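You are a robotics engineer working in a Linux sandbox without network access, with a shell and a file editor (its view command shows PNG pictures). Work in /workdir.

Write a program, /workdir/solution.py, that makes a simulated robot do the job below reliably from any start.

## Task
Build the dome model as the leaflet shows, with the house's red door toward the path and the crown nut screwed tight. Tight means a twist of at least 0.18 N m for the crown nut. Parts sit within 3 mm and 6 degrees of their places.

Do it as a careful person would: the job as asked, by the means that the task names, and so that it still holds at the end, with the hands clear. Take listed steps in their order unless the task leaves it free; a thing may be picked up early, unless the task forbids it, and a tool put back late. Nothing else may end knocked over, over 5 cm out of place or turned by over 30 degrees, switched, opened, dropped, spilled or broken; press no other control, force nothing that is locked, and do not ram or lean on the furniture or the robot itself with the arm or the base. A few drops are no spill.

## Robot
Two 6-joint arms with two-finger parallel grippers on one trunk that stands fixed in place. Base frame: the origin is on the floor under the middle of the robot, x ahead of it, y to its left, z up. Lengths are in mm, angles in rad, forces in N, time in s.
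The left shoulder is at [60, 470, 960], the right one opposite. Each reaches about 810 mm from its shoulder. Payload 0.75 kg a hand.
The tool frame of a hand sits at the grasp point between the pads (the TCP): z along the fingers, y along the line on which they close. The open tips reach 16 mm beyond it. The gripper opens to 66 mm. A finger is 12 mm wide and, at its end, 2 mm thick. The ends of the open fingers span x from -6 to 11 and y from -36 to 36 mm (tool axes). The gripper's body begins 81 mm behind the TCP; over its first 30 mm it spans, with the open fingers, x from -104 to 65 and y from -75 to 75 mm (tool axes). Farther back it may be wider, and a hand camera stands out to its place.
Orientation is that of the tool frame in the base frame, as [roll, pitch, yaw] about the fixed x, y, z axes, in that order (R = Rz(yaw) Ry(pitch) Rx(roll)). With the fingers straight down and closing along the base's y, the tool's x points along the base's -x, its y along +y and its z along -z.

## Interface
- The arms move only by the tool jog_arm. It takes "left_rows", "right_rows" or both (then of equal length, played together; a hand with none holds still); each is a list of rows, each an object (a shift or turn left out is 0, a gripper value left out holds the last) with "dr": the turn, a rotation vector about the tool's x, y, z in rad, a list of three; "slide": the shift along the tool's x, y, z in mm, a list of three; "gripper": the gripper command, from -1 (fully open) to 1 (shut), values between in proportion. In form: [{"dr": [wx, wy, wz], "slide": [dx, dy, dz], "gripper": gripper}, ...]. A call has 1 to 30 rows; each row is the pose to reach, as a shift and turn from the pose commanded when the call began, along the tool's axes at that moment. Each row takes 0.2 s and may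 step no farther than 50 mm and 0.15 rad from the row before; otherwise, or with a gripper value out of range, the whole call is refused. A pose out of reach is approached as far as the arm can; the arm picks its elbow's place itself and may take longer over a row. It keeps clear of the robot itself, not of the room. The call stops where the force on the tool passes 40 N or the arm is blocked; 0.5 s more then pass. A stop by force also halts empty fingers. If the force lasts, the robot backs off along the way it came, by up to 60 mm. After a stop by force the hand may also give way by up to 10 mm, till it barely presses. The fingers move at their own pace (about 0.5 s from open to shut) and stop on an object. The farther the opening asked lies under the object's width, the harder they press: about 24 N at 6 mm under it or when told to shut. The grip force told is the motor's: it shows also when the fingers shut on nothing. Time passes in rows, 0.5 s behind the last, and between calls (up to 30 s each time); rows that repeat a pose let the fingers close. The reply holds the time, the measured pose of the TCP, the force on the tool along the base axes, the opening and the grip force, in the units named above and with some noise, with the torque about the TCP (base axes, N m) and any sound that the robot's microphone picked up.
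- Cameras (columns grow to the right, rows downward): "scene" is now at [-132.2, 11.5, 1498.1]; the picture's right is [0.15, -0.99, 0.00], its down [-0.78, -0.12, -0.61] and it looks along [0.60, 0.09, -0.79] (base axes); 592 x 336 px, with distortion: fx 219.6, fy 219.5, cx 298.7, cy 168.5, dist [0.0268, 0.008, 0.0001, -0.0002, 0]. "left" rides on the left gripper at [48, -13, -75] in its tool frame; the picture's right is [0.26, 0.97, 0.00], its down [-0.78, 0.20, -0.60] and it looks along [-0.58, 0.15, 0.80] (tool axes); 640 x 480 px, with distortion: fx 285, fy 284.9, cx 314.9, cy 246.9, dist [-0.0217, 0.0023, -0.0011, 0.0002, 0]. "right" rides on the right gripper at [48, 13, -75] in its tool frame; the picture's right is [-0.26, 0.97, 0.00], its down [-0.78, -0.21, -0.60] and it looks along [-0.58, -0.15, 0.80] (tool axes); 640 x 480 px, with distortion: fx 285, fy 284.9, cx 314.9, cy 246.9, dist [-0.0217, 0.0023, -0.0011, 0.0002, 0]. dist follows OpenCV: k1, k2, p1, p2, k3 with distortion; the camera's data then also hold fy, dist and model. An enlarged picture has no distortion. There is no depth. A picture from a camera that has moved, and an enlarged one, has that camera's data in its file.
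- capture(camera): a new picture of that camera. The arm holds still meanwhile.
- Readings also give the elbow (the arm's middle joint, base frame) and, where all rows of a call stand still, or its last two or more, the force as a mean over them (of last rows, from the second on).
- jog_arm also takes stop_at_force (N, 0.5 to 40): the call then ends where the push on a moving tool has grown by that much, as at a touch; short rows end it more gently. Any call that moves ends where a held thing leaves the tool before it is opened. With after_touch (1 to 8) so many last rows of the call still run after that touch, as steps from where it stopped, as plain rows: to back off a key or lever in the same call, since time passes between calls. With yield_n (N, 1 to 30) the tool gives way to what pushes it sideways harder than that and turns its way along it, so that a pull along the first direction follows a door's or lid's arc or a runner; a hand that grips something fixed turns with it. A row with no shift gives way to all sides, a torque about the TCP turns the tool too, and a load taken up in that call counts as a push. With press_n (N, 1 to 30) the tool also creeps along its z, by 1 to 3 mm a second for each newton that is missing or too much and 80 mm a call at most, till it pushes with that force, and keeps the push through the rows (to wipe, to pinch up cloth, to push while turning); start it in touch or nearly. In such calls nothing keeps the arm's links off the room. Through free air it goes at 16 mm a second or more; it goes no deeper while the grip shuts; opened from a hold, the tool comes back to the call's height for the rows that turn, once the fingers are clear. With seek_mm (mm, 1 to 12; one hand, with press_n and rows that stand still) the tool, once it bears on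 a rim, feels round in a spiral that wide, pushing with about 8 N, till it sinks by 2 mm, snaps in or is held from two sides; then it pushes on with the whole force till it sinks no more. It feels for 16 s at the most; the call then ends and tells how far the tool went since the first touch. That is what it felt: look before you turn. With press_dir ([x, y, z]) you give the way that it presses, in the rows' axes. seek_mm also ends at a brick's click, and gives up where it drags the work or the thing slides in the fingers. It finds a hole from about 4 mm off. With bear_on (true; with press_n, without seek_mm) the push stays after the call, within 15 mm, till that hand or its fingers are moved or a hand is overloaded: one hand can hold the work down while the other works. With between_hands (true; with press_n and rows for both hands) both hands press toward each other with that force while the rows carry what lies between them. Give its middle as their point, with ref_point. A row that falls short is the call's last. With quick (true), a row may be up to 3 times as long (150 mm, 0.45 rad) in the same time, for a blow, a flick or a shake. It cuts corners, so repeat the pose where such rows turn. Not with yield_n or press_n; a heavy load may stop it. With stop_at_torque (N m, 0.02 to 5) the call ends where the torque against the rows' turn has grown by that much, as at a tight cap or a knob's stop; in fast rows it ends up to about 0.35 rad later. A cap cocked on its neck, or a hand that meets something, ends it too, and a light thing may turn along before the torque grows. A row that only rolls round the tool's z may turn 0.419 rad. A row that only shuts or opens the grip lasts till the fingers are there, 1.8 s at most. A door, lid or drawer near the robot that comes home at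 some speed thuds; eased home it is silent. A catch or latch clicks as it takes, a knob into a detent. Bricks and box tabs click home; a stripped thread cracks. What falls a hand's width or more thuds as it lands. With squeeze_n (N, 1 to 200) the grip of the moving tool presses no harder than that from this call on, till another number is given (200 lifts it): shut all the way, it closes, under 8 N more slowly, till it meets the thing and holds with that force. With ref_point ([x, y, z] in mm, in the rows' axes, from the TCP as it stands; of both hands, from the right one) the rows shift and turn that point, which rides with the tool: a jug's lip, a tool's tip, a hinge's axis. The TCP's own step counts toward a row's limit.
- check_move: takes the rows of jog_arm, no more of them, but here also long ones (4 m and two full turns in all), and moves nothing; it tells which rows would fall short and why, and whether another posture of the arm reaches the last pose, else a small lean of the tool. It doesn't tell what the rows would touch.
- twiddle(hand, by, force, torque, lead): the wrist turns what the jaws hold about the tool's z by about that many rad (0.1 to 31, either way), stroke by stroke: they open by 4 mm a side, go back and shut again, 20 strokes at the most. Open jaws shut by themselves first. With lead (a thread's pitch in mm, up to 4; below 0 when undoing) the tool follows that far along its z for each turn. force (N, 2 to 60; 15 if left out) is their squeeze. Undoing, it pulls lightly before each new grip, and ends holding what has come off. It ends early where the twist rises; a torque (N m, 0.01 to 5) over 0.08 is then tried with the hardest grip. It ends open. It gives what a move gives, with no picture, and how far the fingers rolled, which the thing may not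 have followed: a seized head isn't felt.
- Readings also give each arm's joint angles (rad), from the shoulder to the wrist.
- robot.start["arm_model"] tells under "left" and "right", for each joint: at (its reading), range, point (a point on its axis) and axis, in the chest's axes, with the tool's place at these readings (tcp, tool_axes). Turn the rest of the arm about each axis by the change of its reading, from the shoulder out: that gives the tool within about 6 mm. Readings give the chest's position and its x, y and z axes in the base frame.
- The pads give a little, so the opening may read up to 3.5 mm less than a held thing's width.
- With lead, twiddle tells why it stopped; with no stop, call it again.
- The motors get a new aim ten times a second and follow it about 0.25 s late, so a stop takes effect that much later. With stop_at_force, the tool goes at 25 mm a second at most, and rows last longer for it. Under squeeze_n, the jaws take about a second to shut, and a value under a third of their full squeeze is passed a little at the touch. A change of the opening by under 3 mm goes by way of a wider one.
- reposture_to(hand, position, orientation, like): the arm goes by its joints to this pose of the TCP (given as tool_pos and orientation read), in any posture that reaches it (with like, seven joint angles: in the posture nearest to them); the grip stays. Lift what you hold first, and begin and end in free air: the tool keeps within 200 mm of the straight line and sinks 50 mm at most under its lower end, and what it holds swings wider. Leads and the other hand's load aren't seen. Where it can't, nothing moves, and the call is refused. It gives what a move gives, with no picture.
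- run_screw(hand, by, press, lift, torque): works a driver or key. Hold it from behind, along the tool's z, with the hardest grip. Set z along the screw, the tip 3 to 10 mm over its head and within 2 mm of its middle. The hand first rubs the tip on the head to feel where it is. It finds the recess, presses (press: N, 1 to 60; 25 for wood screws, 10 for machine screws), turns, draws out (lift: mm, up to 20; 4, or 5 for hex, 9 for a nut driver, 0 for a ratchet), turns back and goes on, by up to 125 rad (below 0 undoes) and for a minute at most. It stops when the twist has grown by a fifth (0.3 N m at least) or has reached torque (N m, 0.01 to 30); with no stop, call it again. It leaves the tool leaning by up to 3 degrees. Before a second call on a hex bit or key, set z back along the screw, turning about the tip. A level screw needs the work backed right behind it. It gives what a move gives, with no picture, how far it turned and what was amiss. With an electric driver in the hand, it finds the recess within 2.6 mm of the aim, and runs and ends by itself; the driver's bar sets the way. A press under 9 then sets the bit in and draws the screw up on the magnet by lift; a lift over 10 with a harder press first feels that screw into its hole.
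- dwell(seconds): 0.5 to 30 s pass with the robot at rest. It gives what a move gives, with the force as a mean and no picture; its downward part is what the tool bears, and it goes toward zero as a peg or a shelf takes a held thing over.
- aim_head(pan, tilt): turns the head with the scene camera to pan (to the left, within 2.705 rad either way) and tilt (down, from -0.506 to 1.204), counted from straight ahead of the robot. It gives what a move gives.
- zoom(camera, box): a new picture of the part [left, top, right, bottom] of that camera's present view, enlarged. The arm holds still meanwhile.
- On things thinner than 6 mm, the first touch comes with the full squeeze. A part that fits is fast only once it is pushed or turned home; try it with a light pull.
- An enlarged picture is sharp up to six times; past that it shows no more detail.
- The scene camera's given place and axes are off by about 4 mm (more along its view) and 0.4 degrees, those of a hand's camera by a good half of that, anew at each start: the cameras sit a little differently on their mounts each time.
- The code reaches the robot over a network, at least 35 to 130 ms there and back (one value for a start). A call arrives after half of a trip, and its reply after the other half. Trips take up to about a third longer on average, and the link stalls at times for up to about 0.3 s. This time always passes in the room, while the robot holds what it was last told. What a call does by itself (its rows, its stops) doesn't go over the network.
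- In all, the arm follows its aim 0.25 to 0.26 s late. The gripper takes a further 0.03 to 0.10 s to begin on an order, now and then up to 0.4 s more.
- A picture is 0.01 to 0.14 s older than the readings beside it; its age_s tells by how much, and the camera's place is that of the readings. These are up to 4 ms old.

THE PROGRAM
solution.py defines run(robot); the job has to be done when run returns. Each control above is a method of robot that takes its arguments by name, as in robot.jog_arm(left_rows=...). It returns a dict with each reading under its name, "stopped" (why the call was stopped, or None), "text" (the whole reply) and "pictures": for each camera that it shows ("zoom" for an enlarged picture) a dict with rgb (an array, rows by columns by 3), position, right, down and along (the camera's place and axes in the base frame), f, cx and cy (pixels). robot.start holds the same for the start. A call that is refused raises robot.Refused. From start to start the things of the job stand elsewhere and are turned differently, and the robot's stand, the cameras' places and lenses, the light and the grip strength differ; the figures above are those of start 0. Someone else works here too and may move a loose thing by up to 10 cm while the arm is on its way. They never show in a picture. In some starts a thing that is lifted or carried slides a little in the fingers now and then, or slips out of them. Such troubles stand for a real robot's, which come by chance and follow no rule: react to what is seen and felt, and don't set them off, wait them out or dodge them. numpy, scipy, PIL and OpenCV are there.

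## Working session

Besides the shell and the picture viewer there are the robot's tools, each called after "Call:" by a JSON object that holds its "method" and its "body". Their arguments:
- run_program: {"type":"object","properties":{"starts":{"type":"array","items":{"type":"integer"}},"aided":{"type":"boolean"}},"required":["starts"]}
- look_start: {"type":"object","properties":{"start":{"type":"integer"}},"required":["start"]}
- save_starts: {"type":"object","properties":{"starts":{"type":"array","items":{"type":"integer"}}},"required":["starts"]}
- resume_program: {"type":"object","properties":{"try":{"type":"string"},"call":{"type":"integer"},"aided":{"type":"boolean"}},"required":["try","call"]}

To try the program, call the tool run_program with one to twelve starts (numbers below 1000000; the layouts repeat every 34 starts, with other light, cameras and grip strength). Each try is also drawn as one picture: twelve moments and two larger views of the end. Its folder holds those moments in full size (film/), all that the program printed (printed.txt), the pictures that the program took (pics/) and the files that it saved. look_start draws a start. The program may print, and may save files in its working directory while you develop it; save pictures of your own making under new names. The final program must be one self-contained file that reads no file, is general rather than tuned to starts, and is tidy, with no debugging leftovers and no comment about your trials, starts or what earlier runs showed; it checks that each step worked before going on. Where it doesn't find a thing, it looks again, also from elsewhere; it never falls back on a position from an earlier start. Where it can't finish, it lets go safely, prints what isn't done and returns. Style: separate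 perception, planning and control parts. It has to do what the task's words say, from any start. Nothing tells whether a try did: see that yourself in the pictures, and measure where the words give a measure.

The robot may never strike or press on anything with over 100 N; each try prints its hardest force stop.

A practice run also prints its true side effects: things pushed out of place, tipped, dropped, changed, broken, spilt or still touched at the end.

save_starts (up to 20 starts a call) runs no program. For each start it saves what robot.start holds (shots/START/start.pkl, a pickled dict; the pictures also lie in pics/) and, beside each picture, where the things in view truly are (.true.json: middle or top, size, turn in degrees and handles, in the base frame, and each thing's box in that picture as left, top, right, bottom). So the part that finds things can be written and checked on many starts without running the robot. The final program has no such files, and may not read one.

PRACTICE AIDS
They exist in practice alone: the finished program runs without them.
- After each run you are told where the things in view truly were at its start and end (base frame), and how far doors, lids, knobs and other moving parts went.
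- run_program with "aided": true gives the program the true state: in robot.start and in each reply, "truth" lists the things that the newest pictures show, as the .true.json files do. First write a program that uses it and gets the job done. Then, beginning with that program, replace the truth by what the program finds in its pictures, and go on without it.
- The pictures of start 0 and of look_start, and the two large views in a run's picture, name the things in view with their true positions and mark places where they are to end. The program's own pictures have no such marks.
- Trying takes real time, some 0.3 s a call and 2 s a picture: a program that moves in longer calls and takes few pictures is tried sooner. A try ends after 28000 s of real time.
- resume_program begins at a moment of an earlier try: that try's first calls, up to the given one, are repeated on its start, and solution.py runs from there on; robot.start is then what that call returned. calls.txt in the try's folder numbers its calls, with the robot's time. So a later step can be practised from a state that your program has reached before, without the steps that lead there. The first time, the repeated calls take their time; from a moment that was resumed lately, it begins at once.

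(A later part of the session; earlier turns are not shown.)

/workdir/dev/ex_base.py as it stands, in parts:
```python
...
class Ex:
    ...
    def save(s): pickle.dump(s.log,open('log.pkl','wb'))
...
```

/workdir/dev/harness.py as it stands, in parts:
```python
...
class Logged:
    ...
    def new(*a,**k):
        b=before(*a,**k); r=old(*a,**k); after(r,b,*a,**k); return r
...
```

```bash
cd /workdir; cat src/i_grasps.py
```

```text
# =============================================================================
# Planning: grasps, and routes from a thing's pose to its place
# =============================================================================

OPEN = 66.0
X_AXIS, Y_AXIS = np.eye(3)[:2]
BACK, LIFT, KNURL_GRIP = 65.0, 42.0, 9.0


def pinches(shape):
    """Where a shape can be pinched: (point, closing axis, width, how ill that suits setting it in).

    A direction may follow: the fingers then come that way, and their tips go just as far as the point.
    """
    if shape is HOUSE:
        return [((0, 0, z), axis, width, cost + z / 100)
                for z in (21, 25) for axis, width, cost in ((Y_AXIS, 34, 0), (X_AXIS, 46, 0.1))]
    if shape is ROOF:
        return [((0, 0, 16), X_AXIS, 50, 0), ((0, 0, 13), Y_AXIS, 40, 1.2)]
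    if shape is TREE:
        return [((0, 0, 41), X_AXIS, 26, 0), ((0, 0, 16), X_AXIS, 8, 1.0)]
    if shape is MAST:
        return [((0, 0, z), heading(a), width, cost) for a in np.arange(0, 60, 15) * DEG
                for z, width, cost in ((55, 13.8, 0), (85, 13.8, 0.3), (129, 54, 1.2))]
    if shape is HOOP:
        return [((108.35, 0, z), X_AXIS, 7.3, (z - 9) / 10) for z in (9, 11)]
    if shape is NUT:
        return [(KNURL_GRIP * UP, X_AXIS, 25.8, 0.2, -UP), ((0, 0, 3), X_AXIS, 38, 5)]
    faces = [(rib_point(RIB_RADIUS, a), Y_AXIS, 6) for a in np.arange(12, 80, 8) * DEG]
    edges = [(rib_point(RIB_RADIUS, a), rot_y(-a)[0:3, 0], 14) for a in np.array([14, 44, 58, 72]) * DEG]
    return ([(point, axis, width, -point[0] / 45 + point[2] / 200 + (width > 6) * 0.6) for point, axis, width in faces + edges]
            + [(point + 1.3 * way, axis, width, 5, way) for point, axis, width in edges for way in (Y_AXIS, -Y_AXIS)])


def pinching_tool(point, R, way=None):
    """The pose of a tool with its pads at a point, or with its fingertips that far along a direction."""
    if way is not None:
        point = point - way * ((FINGERS[1].points[-4:] - PAD) @ (way @ R)).max()
    return pose(point, R) @ pose(-PAD)


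def backed(T, distance):
    """Tool poses drawn back along their fingers."""
    return T @ pose((0, 0, -distance))


def lifted(T, height):
    return pose((0, 0, height)) @ T


def doorstep(T):
    """Where a hand stops to look on its way to a grasp."""
    return lifted(backed(T, BACK), 25)


def opening(width):
    """How far the fingers open on their way to a thing."""
    return min(OPEN, width + 20)


def loosened(width):
    """How far they open to let go of it."""
    return min(OPEN, 1.45 * width + 7)


def symmetry_turns(shape):
    count = shape.symmetry or 24
    return np.array([pose(R=rot_z(k * 2 * np.pi / count)) for k in range(count)])


class Grasps:
    """All ways to hold a shape: tool poses in its frame. Those of one kind differ by its symmetry alone."""

    def __init__(self, shape):
        found = []
        for point, axis, width, cost, *way in pinches(shape):
            first = unit(np.cross(axis, np.cross(axis, UP)))
            for sign, angle in itertools.product((1, -1)[:1 + shape.symmetry % 2], np.arange(-180, 180, 10) * DEG):
                z = rot(axis * angle) @ first
                tool = pinching_tool(point, np.c_[np.cross(sign * axis, z), sign * axis, z], *way)
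                if (not way or z @ way[0] > 0.45) and self.fits(shape, tool, width):
                    found.append((tool, width, cost))
        turns = symmetry_turns(shape)
        self.tools = np.array([turn @ tool for tool, _, _ in found for turn in turns])
        self.widths, self.costs = np.repeat([row[1:] for row in found], len(turns), axis=0).T
        self.copies = len(turns)

    def unlike(self, tool):
        """How much each grasp differs from a tool pose."""
        return np.linalg.norm((self.tools - tool)[:, :3] * (1, 1, 1, 0.015), axis=(1, 2))

    @staticmethod
    def fits(shape, tool, width):
        """The hand touches the shape nowhere but at the pinch."""
        points = apply(inv(tool), shape.cloud)
        checks = [(0, width + 2, 0.6)] + [(back, loosened(width), 1.2) for back in (0, 12, 25, 45)]
        return all(hand_gap(side, points + (0, 0, back), gap, 3) > least
                   for back, gap, least in checks for side in SIDES[:1 + (back == 0)])


grasps_of = functools.lru_cache(None)(Grasps)


def posture_cost(side, stacks, least=0.06):
    """How ill the arm stands at the worst of several stacks of tool poses; infinite if out of reach."""
    q = solve_joints(side, np.asarray(stacks))
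    room = joint_room(q).min(0)
    jump = np.abs(q - q[0]).max((0, -1))
    straight = 1.5 * np.maximum(0.6 - q[0, ..., 4], 0) + 1.5 * np.maximum(0.85 - q[..., 2].min(0), 0)
    cost = np.maximum(1 - room / 0.3, 0) ** 2 + straight + 0.03 * np.abs(q[0, ..., 3:]).sum(-1)
    return np.where((room > least) & (jump < 0.9), cost, np.inf)


def clearance_cost(space, checks, ease=0.0):
    """Cost of the tightest of some (tool pose, opening, least clearance); infinite if one is too tight."""
    spare = 8.0
    for T, width, least in checks:
        spare = min(spare, space.hand_gap(T, width, least + max(spare, 0)) - least)
        if spare < -ease:
            return np.inf
    return 0.7 * (1 - spare / 8) ** 2


def pick_costs(space, tools, widths, more=0.0):
    """Costs of picking up with each tool pose, on top of some other costs."""
    costs = posture_cost(space.side, [tools, doorstep(tools), lifted(tools, LIFT)]) + more
    for i in np.flatnonzero(np.isfinite(costs)):
        T, wide = tools[i], opening(widths[i])
        costs[i] += clearance_cost(space, [(T, wide, 1.5), (backed(T, 20), wide, 4), (backed(T, 40), wide, 5),
                                           (doorstep(T), wide, 14), (lifted(T, 20), widths[i], 3),
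                                           (lifted(T, LIFT), widths[i], 5)])
    return costs


def place_costs(space, tools, widths, ease=0.0):
    """Costs of setting a thing down with each tool pose; ease lets the hand come closer to things."""
    costs = posture_cost(space.side, [tools, backed(tools, BACK), lifted(tools, LIFT + 15)], 0.1 - 0.03 * ease)
    for i in np.flatnonzero(np.isfinite(costs)):
        T, wide = tools[i], loosened(widths[i])
        costs[i] += clearance_cost(space, [(T, wide, 1.5), (backed(T, 20), wide, 4), (backed(T, 40), wide, 5),
                                           (backed(T, BACK), wide, 8), (lifted(T, 20), widths[i], 3),
                                           (lifted(T, LIFT), widths[i], 6)], ease)
    return costs


def way_out(space, T, width):
    """A pose to which an empty hand can go straight from among things; back along its fingers if that is free."""
    def merit(end):
        joints = solve_joints(space.side, np.array([between(T, end, share) for share in (0.15, 0.3, 0.5, 0.75, 1)]))
        return sum(min(space.arm_gap(q, width, most=4), 4) for q in joints) + 300 * min(joint_room(joints).min(), 0)
    ends = [backed(T, BACK), doorstep(T), backed(T, 30), lifted(T, LIFT)]
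    return ends[np.argmax([merit(end) - 2 * k for k, end in enumerate(ends)])]


class Hold:
    """A hand on a thing: the tool's pose in the thing's frame."""

    def __init__(self, side, tool, width):
        self.side, self.tool, self.width = side, tool, width


class Step:
    """The next step on a thing's way, with the cost of the whole way.

    Its kind is "pick" (with a hold), "hand over" (to a hold, at a pose), "set down" or "set in" (at a pose).
    """

    def __init__(self, cost, kind=None, hold=None, at=None):
        self.cost, self.kind, self.hold, self.at = cost, kind, hold, at


MEETING_TURNS = Rotation.random(700, random_state=0).as_matrix()
SET_DOWN_COST = {HOUSE: 1.2, ROOF: 1.2, NUT: 1.2, TREE: 2.2, MAST: 5.0}
SET_DOWN_SPOTS = ([(-55, y, TURF) for y in (-68, 68)] + [(x, y, 0) for x, side in ((-150, 115), (-110, 160), (-50, 195))
                                                         for y in (-side, side)])
FREE_SPOTS = [(x, side * y, 0) for x in (-140, -80, -10) for y in (170, 240, 310, 380, 450) for side in (1, -1)]


class Router:
    """Plans how a thing gets to its place: which hand picks it up, and how it changes hands on the way."""

    HANDOVER = 1.2

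    def __init__(self, belief, thing, goal, failed=()):
        self.belief, self.thing, self.goal = belief, thing, goal
        self.grasps = grasps = grasps_of(thing.shape)
        self.spaces = {side: Space(belief, side, skip=[thing]) for side in SIDES}
        self.placing, self.retaking = {}, {}
        self.shunning = {side: np.zeros(len(grasps.tools)) for side in SIDES}
        for hold in failed:
            self.shunning[hold.side] += 0.8 * np.exp(-(grasps.unlike(hold.tool) / 0.7) ** 2)
        for side in SIDES:
            costs = place_costs(self.spaces[side], goal @ grasps.tools, grasps.widths) + grasps.costs
            self.placing[side] = np.repeat(costs.reshape(-1, grasps.copies).min(1), grasps.copies) + self.shunning[side]

    def hold(self, side, index):
        return Hold(side, self.grasps.tools[index], self.grasps.widths[index])

    def varied(self, costs, count, apart=0.3):
        """Indices of some cheap grasps that are unlike each other."""
        chosen, costs = [], costs.copy()
        while len(chosen) < count and np.isfinite(costs.min()):
            chosen.append(int(np.argmin(costs)))
            costs[self.grasps.unlike(self.grasps.tools[chosen[-1]]) < 1.5 * apart] = np.inf
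        return chosen

    def setting_in(self, hold):
        """The way straight to the cheapest of the equivalent goals."""
        goals = self.goal @ symmetry_turns(self.thing.shape)
        costs = place_costs(self.spaces[hold.side], goals @ hold.tool, np.full(len(goals), hold.width), ease=2.5)
        like = np.argmin(self.grasps.unlike(hold.tool))
        cost = costs.min() + self.grasps.costs[like] + self.shunning[hold.side][like] - 0.4
        return Step(cost, "set in", at=goals[np.argmin(costs)])

    @staticmethod
    def sharing_cost(giver, taker):
        """Cost of two hands being on the thing together; infinite if they would touch."""
        spare = 12.0
        for taker_back, giver_back in ((0, 0), (15, 0), (0, 15), (35, 0), (0, 35), (BACK, 0), (0, BACK)):
            T = inv(backed(taker.tool, taker_back)) @ backed(giver.tool, giver_back)
            for width in (giver.width, loosened(giver.width)):
                points = apply(T, hand_cloud(giver.side, width))
                spare = min(spare, hand_gap(taker.side, points, opening(taker.width), spare + 5) - 5)
                if spare < 0:
                    return np.inf
        return 0.6 * (1 - spare / 12) ** 2

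    def meeting(self, giver, taker):
        """The cheapest pose of the thing in the air that both hands reach, with its cost."""
        middle = (giver.tool[:3, 3] + taker.tool[:3, 3]) / 2
        x, _, table = self.belief.base.pose[:3, 3]
        poses = np.tile(np.eye(4), (4, len(MEETING_TURNS), 1, 1))
        poses[..., :3, :3] = MEETING_TURNS
        x = np.clip(x - 150, 320, 380)
        places = np.array([(x, 0, table + 210), (x, 70, table + 230), (x, -70, table + 230), (x, 0, table + 290)])
        poses[..., :3, 3] = places[:, None] - MEETING_TURNS @ middle
        poses = poses.reshape(-1, 4, 4)
        costs = (poses[:, :3, :3] @ middle + poses[:, :3, 3] - table - 210)[:, 2] / 400
        for hold in (giver, taker):
            costs = costs + posture_cost(hold.side, [poses @ hold.tool, poses @ backed(hold.tool, BACK)])
        for i in np.argsort(costs)[:25]:
            if np.isfinite(costs[i]) and self.can_meet(poses[i], giver, taker):
                return 0.5 * costs[i], poses[i]
        return np.inf, None

    def can_meet(self, T, giver, taker):
        if self.spaces["left"].load_gap(apply(T, self.thing.shape.cloud[::5]), 30) < 25:
            return False
        joints = {hold.side: solve_joints(hold.side, T @ hold.tool) for hold in (giver, taker)}
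        for side, q in joints.items():
            elbow, wrist = arm_frames(side, q)[1][2:4]
            other = arm_cloud(OTHER[side], joints[OTHER[side]], OPEN)
            if self.spaces[side].arm_gap(q, OPEN, most=35) < 30 or segment_gaps(other, elbow, wrist).min() < 80:
                return False
        return True

    def one_handover(self, giver, limit):
        """The cheapest way with one handover, if it costs less than a limit."""
        side, best, tried = OTHER[giver.side], Step(limit), 0
        for i in self.varied(self.placing[side], 60, 0.2):
            cost = self.placing[side][i] + self.HANDOVER
            if cost >= best.cost or tried >= 12:
                break
            taker = self.hold(side, i)
            cost += self.sharing_cost(giver, taker)
            if cost < best.cost:
                more, T = self.meeting(giver, taker)
                tried += 1
                if cost + more < best.cost:
                    best = Step(cost + more, "hand over", taker, T)
        return best

    def two_handovers(self, giver, limit):
        """Likewise, where the thing comes back to the hand that has it."""
        best, tried = Step(limit), 0
        least = self.placing[giver.side].min() + 2 * self.HANDOVER
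        weight = np.linalg.norm(self.grasps.tools[:, :3, 3] - self.thing.shape.centre, axis=1) / 300
        for i in self.varied(weight + self.grasps.costs / 10, 90, 0.5):
            if least >= best.cost or tried >= 8:
                break
            taker = self.hold(OTHER[giver.side], i)
            cost = self.HANDOVER + self.sharing_cost(giver, taker)
            if cost + least - self.HANDOVER < best.cost:
                more, T = self.meeting(giver, taker)
                if T is not None:
                    rest = self.one_handover(taker, best.cost - cost - more)
                    tried += 1
                    if rest.kind:
                        best = Step(cost + more + rest.cost, "hand over", taker, T)
        return best

    def retaking_cost(self, T):
        """Cost of the way on for the thing where it stands at T."""
        turn = wrap(yaw_of(T), 2 * np.pi / (self.thing.shape.symmetry or 24))
        key = (*T[:3, 3].round(), round(turn, 2))
        if key not in self.retaking:
            tools = T @ self.grasps.tools
            self.retaking[key] = min(pick_costs(self.spaces[side], tools, self.grasps.widths, self.placing[side]).min()
                                     for side in SIDES)
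        return self.retaking[key]

    def setting_down(self, giver, limit):
        """Likewise, where the thing is stood up on the way and picked up anew."""
        best, space, shape = Step(limit), self.spaces[giver.side], self.thing.shape
        first = SET_DOWN_COST.get(shape, np.inf)
        least = first + min(costs.min() for costs in self.placing.values())
        for spot in SET_DOWN_SPOTS if least < limit else ():
            T = self.belief.base.pose @ pose(spot)
            if space.tree.query(apply(T, shape.cloud[::3] + 14 * UP))[0].min() < 13:
                continue
            poses = T @ np.array([pose(R=rot_z(turn)) for turn in np.arange(0, 360, 30) * DEG])
            costs = place_costs(space, poses @ giver.tool, np.full(len(poses), giver.width))
            for i in np.flatnonzero(costs + least < best.cost):
                cost = first + costs[i] + self.retaking_cost(poses[i])
                if cost < best.cost:
                    best = Step(cost, "set down", at=poses[i])
        return best

    def onward(self, hold):
        """The next step for a thing that is held; its kind is None if there is no way."""
        best = self.setting_in(hold)
        best = best if np.isfinite(best.cost) else Step(np.inf)
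        for way in (self.one_handover, self.setting_down, self.two_handovers):
            step = way(hold, best.cost)
            best = step if step.kind else best
        return best

    def laying_down(self, hold):
        """A pose on the table in which to leave the held thing: at rest if that can be, else as it hangs."""
        shape, space = self.thing.shape, self.spaces[hold.side]
        hanging = grounded(shape, self.thing.pose[:3, :3])
        turns = np.array([pose(R=rot_z(turn)) for turn in np.arange(0, 360, 30) * DEG])
        for rests in (rest_poses(shape), [hanging], [lifted(hanging, 15)]):
            poses = np.concatenate([self.belief.table.pose @ pose(spot) @ turns @ rest for spot in FREE_SPOTS for rest in rests])
            costs = posture_cost(hold.side, [poses @ hold.tool])
            for T in poses[np.argsort(costs)[:np.isfinite(costs).sum()]]:
                if (space.tree.query(apply(T, shape.cloud[::5]), distance_upper_bound=30)[0].min() > 20
                        and np.isfinite(place_costs(space, (T @ hold.tool)[None], [hold.width], ease=1.0)[0])):
                    return Step(0, "set down", at=T)
        return Step(np.inf)

    def pick(self):
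        """The first step for a thing that stands or lies about."""
        tools = self.thing.pose @ self.grasps.tools
        picking = {side: pick_costs(self.spaces[side], tools, self.grasps.widths, self.shunning[side]) for side in SIDES}
        best = Step(np.inf)
        for side in SIDES:
            costs = picking[side] + self.placing[side]
            if costs.min() < best.cost:
                best = Step(costs.min(), "pick", self.hold(side, np.argmin(costs)))
        for way, choices in ((self.setting_down, 3), (self.one_handover, 8), (self.two_handovers, 2)):
            for side in SIDES:
                costs = picking[side] + self.grasps.costs / 10
                for i in self.varied(costs, choices, 0.4):
                    rest = way(self.hold(side, i), best.cost - costs[i])
                    if rest.kind:
                        best = Step(costs[i] + rest.cost, "pick", self.hold(side, i))
        return best
```

```bash
cd /workdir; cat src/h_space.py src/d_arm.py src/h_places.py
```

```text
# =============================================================================
# Planning: free space and paths
# =============================================================================

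class Solids:
    """Convex solids, each given by its corners."""

    def __init__(self, corner_sets):
        hulls = [np.unique(ConvexHull(corners).equations.round(5), axis=0) for corners in corner_sets]
        self.planes, self.firsts = np.concatenate(hulls), np.cumsum([0] + [len(h) for h in hulls[:-1]])
        self.corners = np.concatenate(corner_sets)
        self.middle, self.half = (self.corners.max(0) + self.corners.min(0)) / 2, np.ptp(self.corners, axis=0) / 2

    def gap(self, points, most):
        """Distance to the nearest of the points, up to most; below zero if one is inside."""
        near = np.abs(points - self.middle) < self.half + most
        points = points[near[:, 0] & near[:, 1] & near[:, 2]]
        if not len(points):
            return most
        heights = self.planes[:, :3] @ points.T + self.planes[:, 3:]
        return min(most, np.maximum.reduceat(heights, self.firsts).min())


def box_corners(low, high):
    return np.array(list(itertools.product(*zip(low, high))), float)


FINGER_SOLIDS = Solids([FINGERS[1].points[:24], FINGERS[1].points[20:]])
BODY_SOLIDS = {side: Solids([box_corners(*box) for box in HAND_BOXES + (camera_box(side),)]) for side in SIDES}
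FINGER_CLOUD = surface_points(FINGERS[1], 7.0)
BODY_CLOUD = {side: surface_points(boxes_mesh(HAND_BOXES + (camera_box(side),)), 14.0) for side in SIDES}
LINK_CLOUD = surface_points(LINK_MESH, 22.0)
BODY_MARGIN, LINK_RADIUS = 4.0, 50.0


def hand_gap(side, points, width, most):
    """Clearance of a hand to points in its tool's frame."""
    folded = points.copy()
    folded[:, 1] = np.abs(folded[:, 1]) - width / 2
    return min(FINGER_SOLIDS.gap(folded, most), BODY_SOLIDS[side].gap(points, most + BODY_MARGIN) - BODY_MARGIN)


def both_fingers(points, width):
    points = points + (0, width / 2, 0)
    return np.concatenate([points, points * (1, -1, 1)])


def hand_cloud(side, width):
    return np.concatenate([both_fingers(FINGER_CLOUD, width), BODY_CLOUD[side]])


def arm_cloud(side, q, width):
    clouds = [apply(T, LINK_CLOUD) for T in link_poses(side, q)]
    return np.concatenate(clouds + [apply(tool_pose(side, q), hand_cloud(side, width))])


def segment_gaps(points, a, b):
    """Distances of points to a straight line between a and b."""
    share = np.clip((points - a) @ (b - a) / ((b - a) @ (b - a)), 0, 1)
    return np.linalg.norm(points - a - share[:, None] * (b - a), axis=1)


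class Space:
    """All that one arm has to keep clear of. The other arm counts at each of the postures given for it."""

    MOST = 60.0

    def __init__(self, belief, side, postures=(), skip=()):
        self.side, other = side, belief.arms[OTHER[side]]
        self.middle, self.table = belief.table.pose[:2, 3], belief.table.pose[2, 3]
        things = [thing for thing in belief.things if thing not in skip and thing.parent not in belief.arms.values()]
        clouds = [apply(thing.pose, thing.shape.cloud) for thing in things]
        for q in postures:
            clouds.append(arm_cloud(other.side, q, other.width))
            T = tool_pose(other.side, q)
            clouds += [apply(T @ thing.local, thing.shape.cloud) for thing in belief.held(other) if thing not in skip]
        points = np.concatenate(clouds + [belief.cameras["scene"].pose[None, :3, 3]])
        self.points = points[points[:, 2] > self.table + 1]
        self.sparse = thinned(self.points, 20.0)
        self.tree = cKDTree(self.points)

    def heights(self, points):
        """Clearances above what has no shape here: the table, the robot's deck, its shoulders and the things
        behind the model."""
        x, y, z = points.T
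        floors = [np.full(len(x), self.table),
                  np.minimum(850, 850 + 4 * (190 - x)),
                  np.minimum(1010, 1010 + 4 * (100 - np.hypot(x - 60, np.abs(y) - 470))),
                  np.minimum(self.table + 280, self.table + 4 * (x - self.middle[0] - 215))]
        return (z - floors).min(1)

    def hand_gaps(self, T, width, most):
        corners = [apply(T, both_fingers(FINGER_SOLIDS.corners, width)),
                   apply(T, BODY_SOLIDS[self.side].corners) - BODY_MARGIN * UP]
        local = (self.points - T[:3, 3]) @ T[:3, :3]
        return np.append(self.heights(np.concatenate(corners)), hand_gap(self.side, local, width, most))

    def load_gaps(self, points, most):
        return np.append(self.heights(points), min(most, self.tree.query(points, distance_upper_bound=most + 4)[0].min() - 4))

    def arm_gaps(self, q, width, load, most):
        """Clearances of each part of an arm to each kind of obstacle; load is a cloud of points in its tool's frame."""
        _, points, T = arm_frames(self.side, q)
        shoulder, elbow, wrist = points[1:4]
        links = np.append(self.heights(points[2:4]), segment_gaps(self.sparse, elbow, wrist).min())
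        gaps = [links - LINK_RADIUS, self.hand_gaps(T, width, most)]
        if load is not None:
            load = apply(T, load)
            own = min(segment_gaps(load, elbow, wrist).min(), segment_gaps(load, shoulder, elbow).min())
            gaps += [self.load_gaps(load, most), [own - LINK_RADIUS]]
        return np.concatenate(gaps)

    def hand_gap(self, T, width, most=MOST):
        return self.hand_gaps(T, width, most).min()

    def load_gap(self, points, most=MOST):
        return self.load_gaps(points, most).min()

    def arm_gap(self, q, width, most=MOST):
        return self.arm_gaps(q, width, None, most).min()


class PathFinder:
    """Finds a path in joint space. Near its ends it may come as close to an obstacle as the ends are."""

    SCALE = np.array([550.0, 550.0, 450.0, 170.0, 220.0, 130.0])

    def __init__(self, space, start, goal, width, load=None):
        self.space, self.ends, self.width, self.load = space, np.array([start, goal]), width, load
        gaps = np.array([space.arm_gaps(q, width, load, Space.MOST) for q in self.ends])
        self.end_gaps = np.minimum(gaps, np.maximum(gaps.min(1, keepdims=True), 12))
        self.pace = 1.0 if load is None else min(1.0, 130 / np.linalg.norm(load, axis=1).max())
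        self.random, self.margin = np.random.default_rng(1), 0.0

    def distance(self, a, b):
        return np.linalg.norm((a - b) * self.SCALE, axis=-1)

    def slack(self, q):
        needed = np.minimum((self.end_gaps - 3 + 0.12 * self.distance(q, self.ends)[:, None]).min(0), self.margin)
        return (self.space.arm_gaps(q, self.width, self.load, needed.max() + 30) - needed).min()

    def free_share(self, a, b):
        """How much of the straight way from a to b is free."""
        length, gone, free = self.distance(a, b) + 1e-6, 0.0, 0.0
        while True:
            slack = self.slack(a + (b - a) * gone / length)
            if slack < 0:
                return free / length
            if gone >= length:
                return 1.0
            free, gone = gone, min(length, gone + self.pace * (8 + 0.7 * slack))

    def is_free(self, path):
        return all(self.free_share(a, b) == 1 for a, b in zip(path, path[1:]))

    def raised(self, q, height):
        """The same posture with the upper arm swung up by about so much."""
        reach = norm(tool_pose(self.space.side, q)[:2, 3] - SHOULDER[self.space.side][:2])
        return np.clip(q - np.eye(6)[1] * height / max(reach, 250), JOINT_LOW, JOINT_HIGH)

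    def over_the_top(self):
        start, goal = self.ends
        for up, down in sorted(itertools.product((0, 60, 130, 220), repeat=2), key=sum):
            path = [start, self.raised(start, up), self.raised(goal, down), goal]
            if self.is_free(path):
                return path
        return None

    def by_trees(self, tries):
        """Grows a tree from each end till they meet."""
        trees = [([end], [-1]) for end in self.ends]
        low = np.maximum(np.minimum(*self.ends) - (0.5, 0.8, 0.6, 1, 0.8, 1), JOINT_LOW)
        high = np.minimum(np.maximum(*self.ends) + (0.5, 0.1, 0.6, 1, 0.8, 1), JOINT_HIGH)
        for turn in range(tries):
            aim = self.random.uniform(low, high)
            for nodes, parents in (trees[turn % 2], trees[1 - turn % 2]):
                nearest = int(np.argmin(self.distance(np.array(nodes), aim)))
                share = self.free_share(nodes[nearest], aim)
                if share == 0:
                    break
                aim = nodes[nearest] + (aim - nodes[nearest]) * share
                nodes.append(aim)
                parents.append(nearest)
            else:
                if share == 1:
                    return self.branch(*trees[0])[::-1] + self.branch(*trees[1])[1:]
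        return None

    @staticmethod
    def branch(nodes, parents):
        chain = [len(nodes) - 1]
        while chain[-1]:
            chain.append(parents[chain[-1]])
        return [nodes[i] for i in chain]

    def shortened(self, path):
        for _ in range(40 if len(path) > 2 else 0):
            i, j = np.sort(self.random.choice(len(path) - 1, 2, replace=False))
            a, b = (path[k] + (path[k + 1] - path[k]) * self.random.random() for k in (i, j))
            if self.free_share(a, b) == 1:
                path = path[:i + 1] + [a, b] + path[j + 1:]
        return path

    def find(self):
        for self.margin in (45.0, 28.0):
            path = self.over_the_top()
            if path:
                return path
        for self.margin in (35.0, 20.0):
            path = self.by_trees(250)
            if path:
                return self.shortened(path)
        return None
# =============================================================================
# Geometry: the arm
# =============================================================================

SIDES = ("left", "right")
OTHER = {"left": "right", "right": "left"}
SHOULDER = {"left": np.array([60.0, 470.0, 960.0]), "right": np.array([60.0, -470.0, 960.0])}
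CAMERA_AT = {"left": (47.7, -12.6, -75.05), "right": (47.7, 12.6, -75.05)}
UPPER_ARM, FOREARM, HAND = np.array([59.55, 0.0, 300.0]), 300.0, 199.7

# The joints are kept in this box: inside their ranges, clear of a straight elbow or wrist.
JOINT_LOW = np.array([-2.0, -1.6, 0.5, -2.9, 0.17, -2.95])
JOINT_HIGH = np.array([2.0, 1.17, 2.8, 2.9, 2.1, 2.95])


def arm_frames(side, q):
    """The axes of the joints, a point on each, and the pose of the tool."""
    shoulder = SHOULDER[side]
    turned = rot_z(q[0])
    upper = turned @ rot_y(q[1])
    fore = upper @ rot_y(q[2])
    rolled = fore @ rot_z(q[3])
    hand = rolled @ rot_y(q[4]) @ rot_z(q[5])
    elbow = shoulder + upper @ UPPER_ARM
    wrist = elbow + fore[:, 2] * FOREARM
    axes = np.array([UP, turned[:, 1], turned[:, 1], fore[:, 2], rolled[:, 1], hand[:, 2]])
    return axes, np.array([shoulder, shoulder, elbow, wrist, wrist, wrist]), pose(wrist + hand[:, 2] * HAND, hand)


def tool_pose(side, q):
    return arm_frames(side, q)[2]


def link_poses(side, q):
    """Poses of the upper arm and the forearm, with z along them."""
    axes, points, _ = arm_frames(side, q)
    return [pose(a, np.c_[np.cross(axes[1], unit(b - a)), axes[1], unit(b - a)])
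            for a, b in ((points[1], points[2]), (points[2], points[3]))]


def solve_joints(side, T):
    """Joint angles for one tool pose or a stack of them; the elbow is straight where it is too far."""
    R = T[..., :3, :3]
    x, y, z = np.moveaxis(T[..., :3, 3] - R[..., 2] * HAND - SHOULDER[side], -1, 0)
    length, slant = norm(UPPER_ARM), np.arctan2(UPPER_ARM[0], UPPER_ARM[2])
    bend = np.arccos(np.clip((x * x + y * y + z * z - length ** 2 - FOREARM ** 2) / (2 * length * FOREARM), -1, 1))
    turn = np.arctan2(y, x)
    rise = np.arctan2(np.hypot(x, y), z) - np.arctan2(FOREARM * np.sin(bend), length + FOREARM * np.cos(bend))
    c, s, cp, sp = np.cos(turn), np.sin(turn), np.cos(rise + bend), np.sin(rise + bend)
    fore = np.stack([c * cp, s * cp, -sp, -s, c, 0 * c, c * sp, s * sp, cp], -1).reshape(R.shape)
    M = fore @ R
    return np.stack([turn, rise - slant, bend + slant, np.arctan2(M[..., 1, 2], M[..., 0, 2]),
                     np.arccos(np.clip(M[..., 2, 2], -1, 1)), np.arctan2(M[..., 2, 1], -M[..., 2, 0])], -1)


def joint_room(q):
    """How far the joints are from the nearest side of their box; below zero if outside."""
    return np.minimum(q - JOINT_LOW, JOINT_HIGH - q).min(-1)


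def arm_jacobian(side, q):
    """Twist of the tool, in its own frame, for each joint."""
    axes, points, T = arm_frames(side, q)
    return np.c_[np.cross(axes, T[:3, 3] - points) @ T[:3, :3], axes @ T[:3, :3]].T


def levers(side, q, point):
    """Torque at each joint, in N m, for each newton with which the hand pushes at a point."""
    axes, pivots, _ = arm_frames(side, q)
    return np.cross(axes, point - pivots) / 1000


def arm_load(side, q):
    """Torque of the arm's weight about each joint, in N m."""
    axes, points, T = arm_frames(side, q)
    masses = ((0.8, 0.35 * points[1] + 0.65 * points[2], 2), (0.7, (points[2] + points[3]) / 2, 3),
              (0.75, apply(T, (-15, 0, -105)), 6))
    load = np.zeros(6)
    for mass, centre, joints in masses:
        lever = centre - points[:joints]
        load[:joints] += 9.81e-3 * mass * (axes[:joints, 1] * lever[:, 0] - axes[:joints, 0] * lever[:, 1])
    return load
# =============================================================================
# Planning: the places of the leaflet
# =============================================================================

EDGE_RADIUS = {HOUSE: 17, ROOF: 14, MAST: 6}
COVERS = {HOUSE: (ROOF,), ROOF: (RIB,), TREE: (RIB,), MAST: (RIB,), RIB: (HOOP, NUT), HOOP: (NUT,)}


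class Place:
    """Where a part goes: its pose in another thing, and how far above this it meets the rim."""

    def __init__(self, name, shape, parent, local, entry):
        self.name, self.shape, self.parent, self.local, self.entry = name, shape, parent, local, entry

    @property
    def pose(self):
        return self.parent.pose @ self.local

    @property
    def aim(self):
        """The pose in which the part is brought in."""
        return self.pose

    @property
    def marks(self):
        """The things that tell where the place is."""
        return [self.parent, *self.parent.carriers]

    def seat(self, thing):
        """The nearest of the poses in which a thing sits here, in the parent's frame."""
        turn = yaw_of(inv(self.pose) @ thing.pose)
        return self.local @ pose(R=rot_z(turn - wrap(turn, 2 * np.pi / (thing.shape.symmetry or 3600))))

    def offset(self, thing):
        return inv(self.parent.pose @ self.seat(thing)) @ thing.pose

    def misfit(self, thing):
        """How far a thing is from this place, as a share of the 3 mm and 6 degrees that are allowed."""
        T, centre = self.offset(thing), thing.shape.centre
        return max(norm(apply(T, centre) - centre) / 3, norm(rotvec(T)) / (6 * DEG))

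    def stray(self, offset):
        """How far to the side the part's leading edge is, at an offset from its aim."""
        return norm(offset[:2, 3]) + EDGE_RADIUS.get(self.shape, 0) * abs(yaw_of(offset))


class RibPlace(Place):
    """A rib's foot goes into a socket of the base, its top into a slot of the mast."""

    MOUTH = rib_point(RIB_INNER, np.arccos(24 / RIB_INNER))

    def __init__(self, name, base, mast, turn):
        super().__init__(name, RIB, base, pose(RIB_RADIUS * heading(turn) + TURF * UP, rot_z(turn)), 14.0)
        self.mast = mast

    @property
    def aim(self):
        """Turned toward the slot as it stands, and leaning back so that the foot goes in first."""
        slots = [24 * heading(turn) + 133 * UP for turn in RIB_TURNS]
        slots = apply(inv(self.pose) @ self.mast.pose, slots)
        x, y, _ = slots[np.argmax(slots[:, 0])]
        return self.pose @ pose(R=rot_z(np.clip(y / x, -2.5 * DEG, 2.5 * DEG)) @ rot_y(1.5 * DEG))

    @property
    def marks(self):
        return [self.parent, self.mast]

    def stray(self, offset):
        return max(norm(offset[:2, 3]), 0.8 * abs(apply(offset, self.MOUTH)[1]))


class NutPlace(Place):
    """The nut is set on the start of the thread; it is in its place anywhere down the thread."""

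    def __init__(self, name, mast):
        super().__init__(name, NUT, mast, pose((0, 0, THREAD_START)), STUD_TOP - THREAD_START)

    def seat(self, thing):
        height = (inv(self.pose) @ thing.pose)[2, 3]
        return shifted(super().seat(thing), UP * np.clip(height, THREAD_END - THREAD_START, 0))


def leaflet(belief):
    """The places, in the order of the leaflet's steps; the far ribs come before the near ones."""
    base, (house,), (mast,) = belief.base, belief.all_of(HOUSE), belief.all_of(MAST)
    return [Place("house", HOUSE, base, pose((*FRAME_AT, TURF), rot_z(-np.pi / 2)), 5.5),
            Place("roof", ROOF, house, pose((0, 0, 25.2)), 6.8),
            Place("right tree", TREE, base, pose((*TREE_AT[1], TURF)), 12.5),
            Place("left tree", TREE, base, pose((*TREE_AT[0], TURF)), 12.5),
            Place("mast", MAST, base, pose((0, 0, TURF)), 24),
            *[RibPlace(f"rib {n}", base, mast, turn) for n, turn in enumerate(RIB_TURNS[[5, 0, 4, 1, 3, 2]], 1)],
            Place("hoop", HOOP, base, pose((0, 0, 103.7)), 12),
            NutPlace("crown nut", mast)]
```

```bash
cd /workdir; python3 - <<'P'
from PIL import Image
ims=[Image.open(f'shots/{n}/pics/000_scene.png').convert('RGB') for n in (21,27,30,29)]
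W,H=ims[0].size; k=1.6
o=Image.new('RGB',(int(2*W*k),int(2*H*k)))
for i,im in enumerate(ims): o.paste(im.resize((int(W*k),int(H*k)),Image.LANCZOS),(int(i%2*W*k),int(i//2*H*k)))
o.save('/tmp/a.png')
P
ls runs/040_start21 runs/040_start27 runs/040_start30 | head -60; cat dev/lib2.py | head -40; ls dev
```

```text
runs/040_start21:
calls.pkl
calls.txt
ck_120.pkl
ck_123.pkl
ck_128.pkl
ck_130.pkl
ck_133.pkl
ck_135.pkl
ck_138.pkl
ck_140.pkl
ck_143.pkl
ck_145.pkl
ck_148.pkl
ck_150.pkl
ck_153.pkl
ck_155.pkl
ck_158.pkl
ck_52.pkl
ck_86.pkl
film
film.png
log.txt
looks.pkl
pics
printed.txt
solution.py

runs/040_start27:
calls.pkl
calls.txt
ck_123.pkl
ck_127.pkl
ck_133.pkl
ck_136.pkl
ck_139.pkl
ck_142.pkl
ck_145.pkl
ck_148.pkl
ck_151.pkl
ck_154.pkl
ck_157.pkl
ck_160.pkl
ck_163.pkl
ck_166.pkl
ck_169.pkl
ck_63.pkl
ck_91.pkl
film
film.png
log.txt
looks.pkl
pics
printed.txt
solution.py

runs/040_start30:
calls.pkl
calls.txt
ck_108.pkl
import sys, json, glob, pickle, os, time
for f in sorted(glob.glob('/workdir/src/*.py')): exec(compile(open(f).read(),f,'exec'))
np.set_printoptions(precision=3, suppress=True, linewidth=190)
def load_data(path):
    d=json.load(open(path[:-4]+'.json')); d['rgb']=cv2.imread(path)[:,:,::-1]; return d
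def overlay(pic,cam,items,scale=1,gamma=1,robot=True):
    dr=Drawing(pic,cam,items); im=cv2.resize((255*(pic.rgb[:,:,::-1]/255.)**gamma).astype(np.uint8),None,fx=scale,fy=scale,interpolation=cv2.INTER_CUBIC)
    for m,T in items:
        e=Edges(dr,m,inv(cam)@T,spacing=4,most=5000)
        for p in e.pixel: cv2.circle(im,tuple(np.round(((p+0.5)*scale-0.5)*16).astype(int)),9,(255,255,0),-1,cv2.LINE_AA,4)
    if robot:
        mk=(dr.material[dr.face]>=MATERIALS.index('robot')).astype(np.uint8); mk=cv2.resize(mk,None,fx=scale,fy=scale,interpolation=cv2.INTER_NEAREST)
        im[cv2.morphologyEx(mk,cv2.MORPH_GRADIENT,np.ones((2,2)))>0]=(0,0,255)
    return im
def tile(ims,cols):
    h=max(i.shape[0] for i in ims); w=max(i.shape[1] for i in ims); rows=(len(ims)+cols-1)//cols
    M=np.zeros((rows*h,cols*w,3),np.uint8)
    for k,i in enumerate(ims): M[k//cols*h:k//cols*h+i.shape[0],k%cols*w:k%cols*w+i.shape[1]]=i
    return M
def calls_of(run):
    out=[]
    with open(f'/workdir/runs/{run}/calls.pkl','rb') as f:
        try:
            while 1: out.append(pickle.load(f))
        except EOFError: pass
    return out
def pics_of(run):
    """call number -> picture path"""
    cs=[c for c in calls_of(run) if c[1] in('zoom','capture')]
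    fs=[f for f in sorted(glob.glob(f'/workdir/runs/{run}/pics/*.png'),key=lambda f:int(os.path.basename(f).split('_')[0])) if not os.path.basename(f).startswith('000_')]
    return {c[0]:f for c,f in zip(cs,fs[-len(cs):])}
class _Dummy: pass
def load_ck(path):
    g=globals()
    class U(pickle.Unpickler):
        def persistent_load(s,p): return None if p[0]=='r' else g.get(p[1],_Dummy) if p[0]=='g' else g[p[1]].mesh
    return U(open(path,'rb')).load()
SHAPES={s.name:s for s in list(globals().values()) if isinstance(s,Shape)}
def looks_of(run):
    out=[]
audit.py
base_fit.pkl
bench.py
c2.py
chk_body.py
close.py
cstat.py
cstat2.py
ed.py
errmodel.py
ex_base.py
fine.py
fine2.py
fit_base.py
fit_base2.py
fit_finger.py
fit_finger2.py
fit_parts.py
fit_parts2.py
fit_strip.py
fitplay.py
harness.py
harvest.py
jlog.py
kin0.py
lib.py
lib2.py
mk.sh
mock.py
mock_begin.py
mont.py
mount.py
mount2.py
mount3.py
quant.py
r_tmp.py
refit.py
refit_all.py
refit_rib.py
replay.py
replay7.py
slide_test.py
survey_test.py
v.py
why.py
world.py
```

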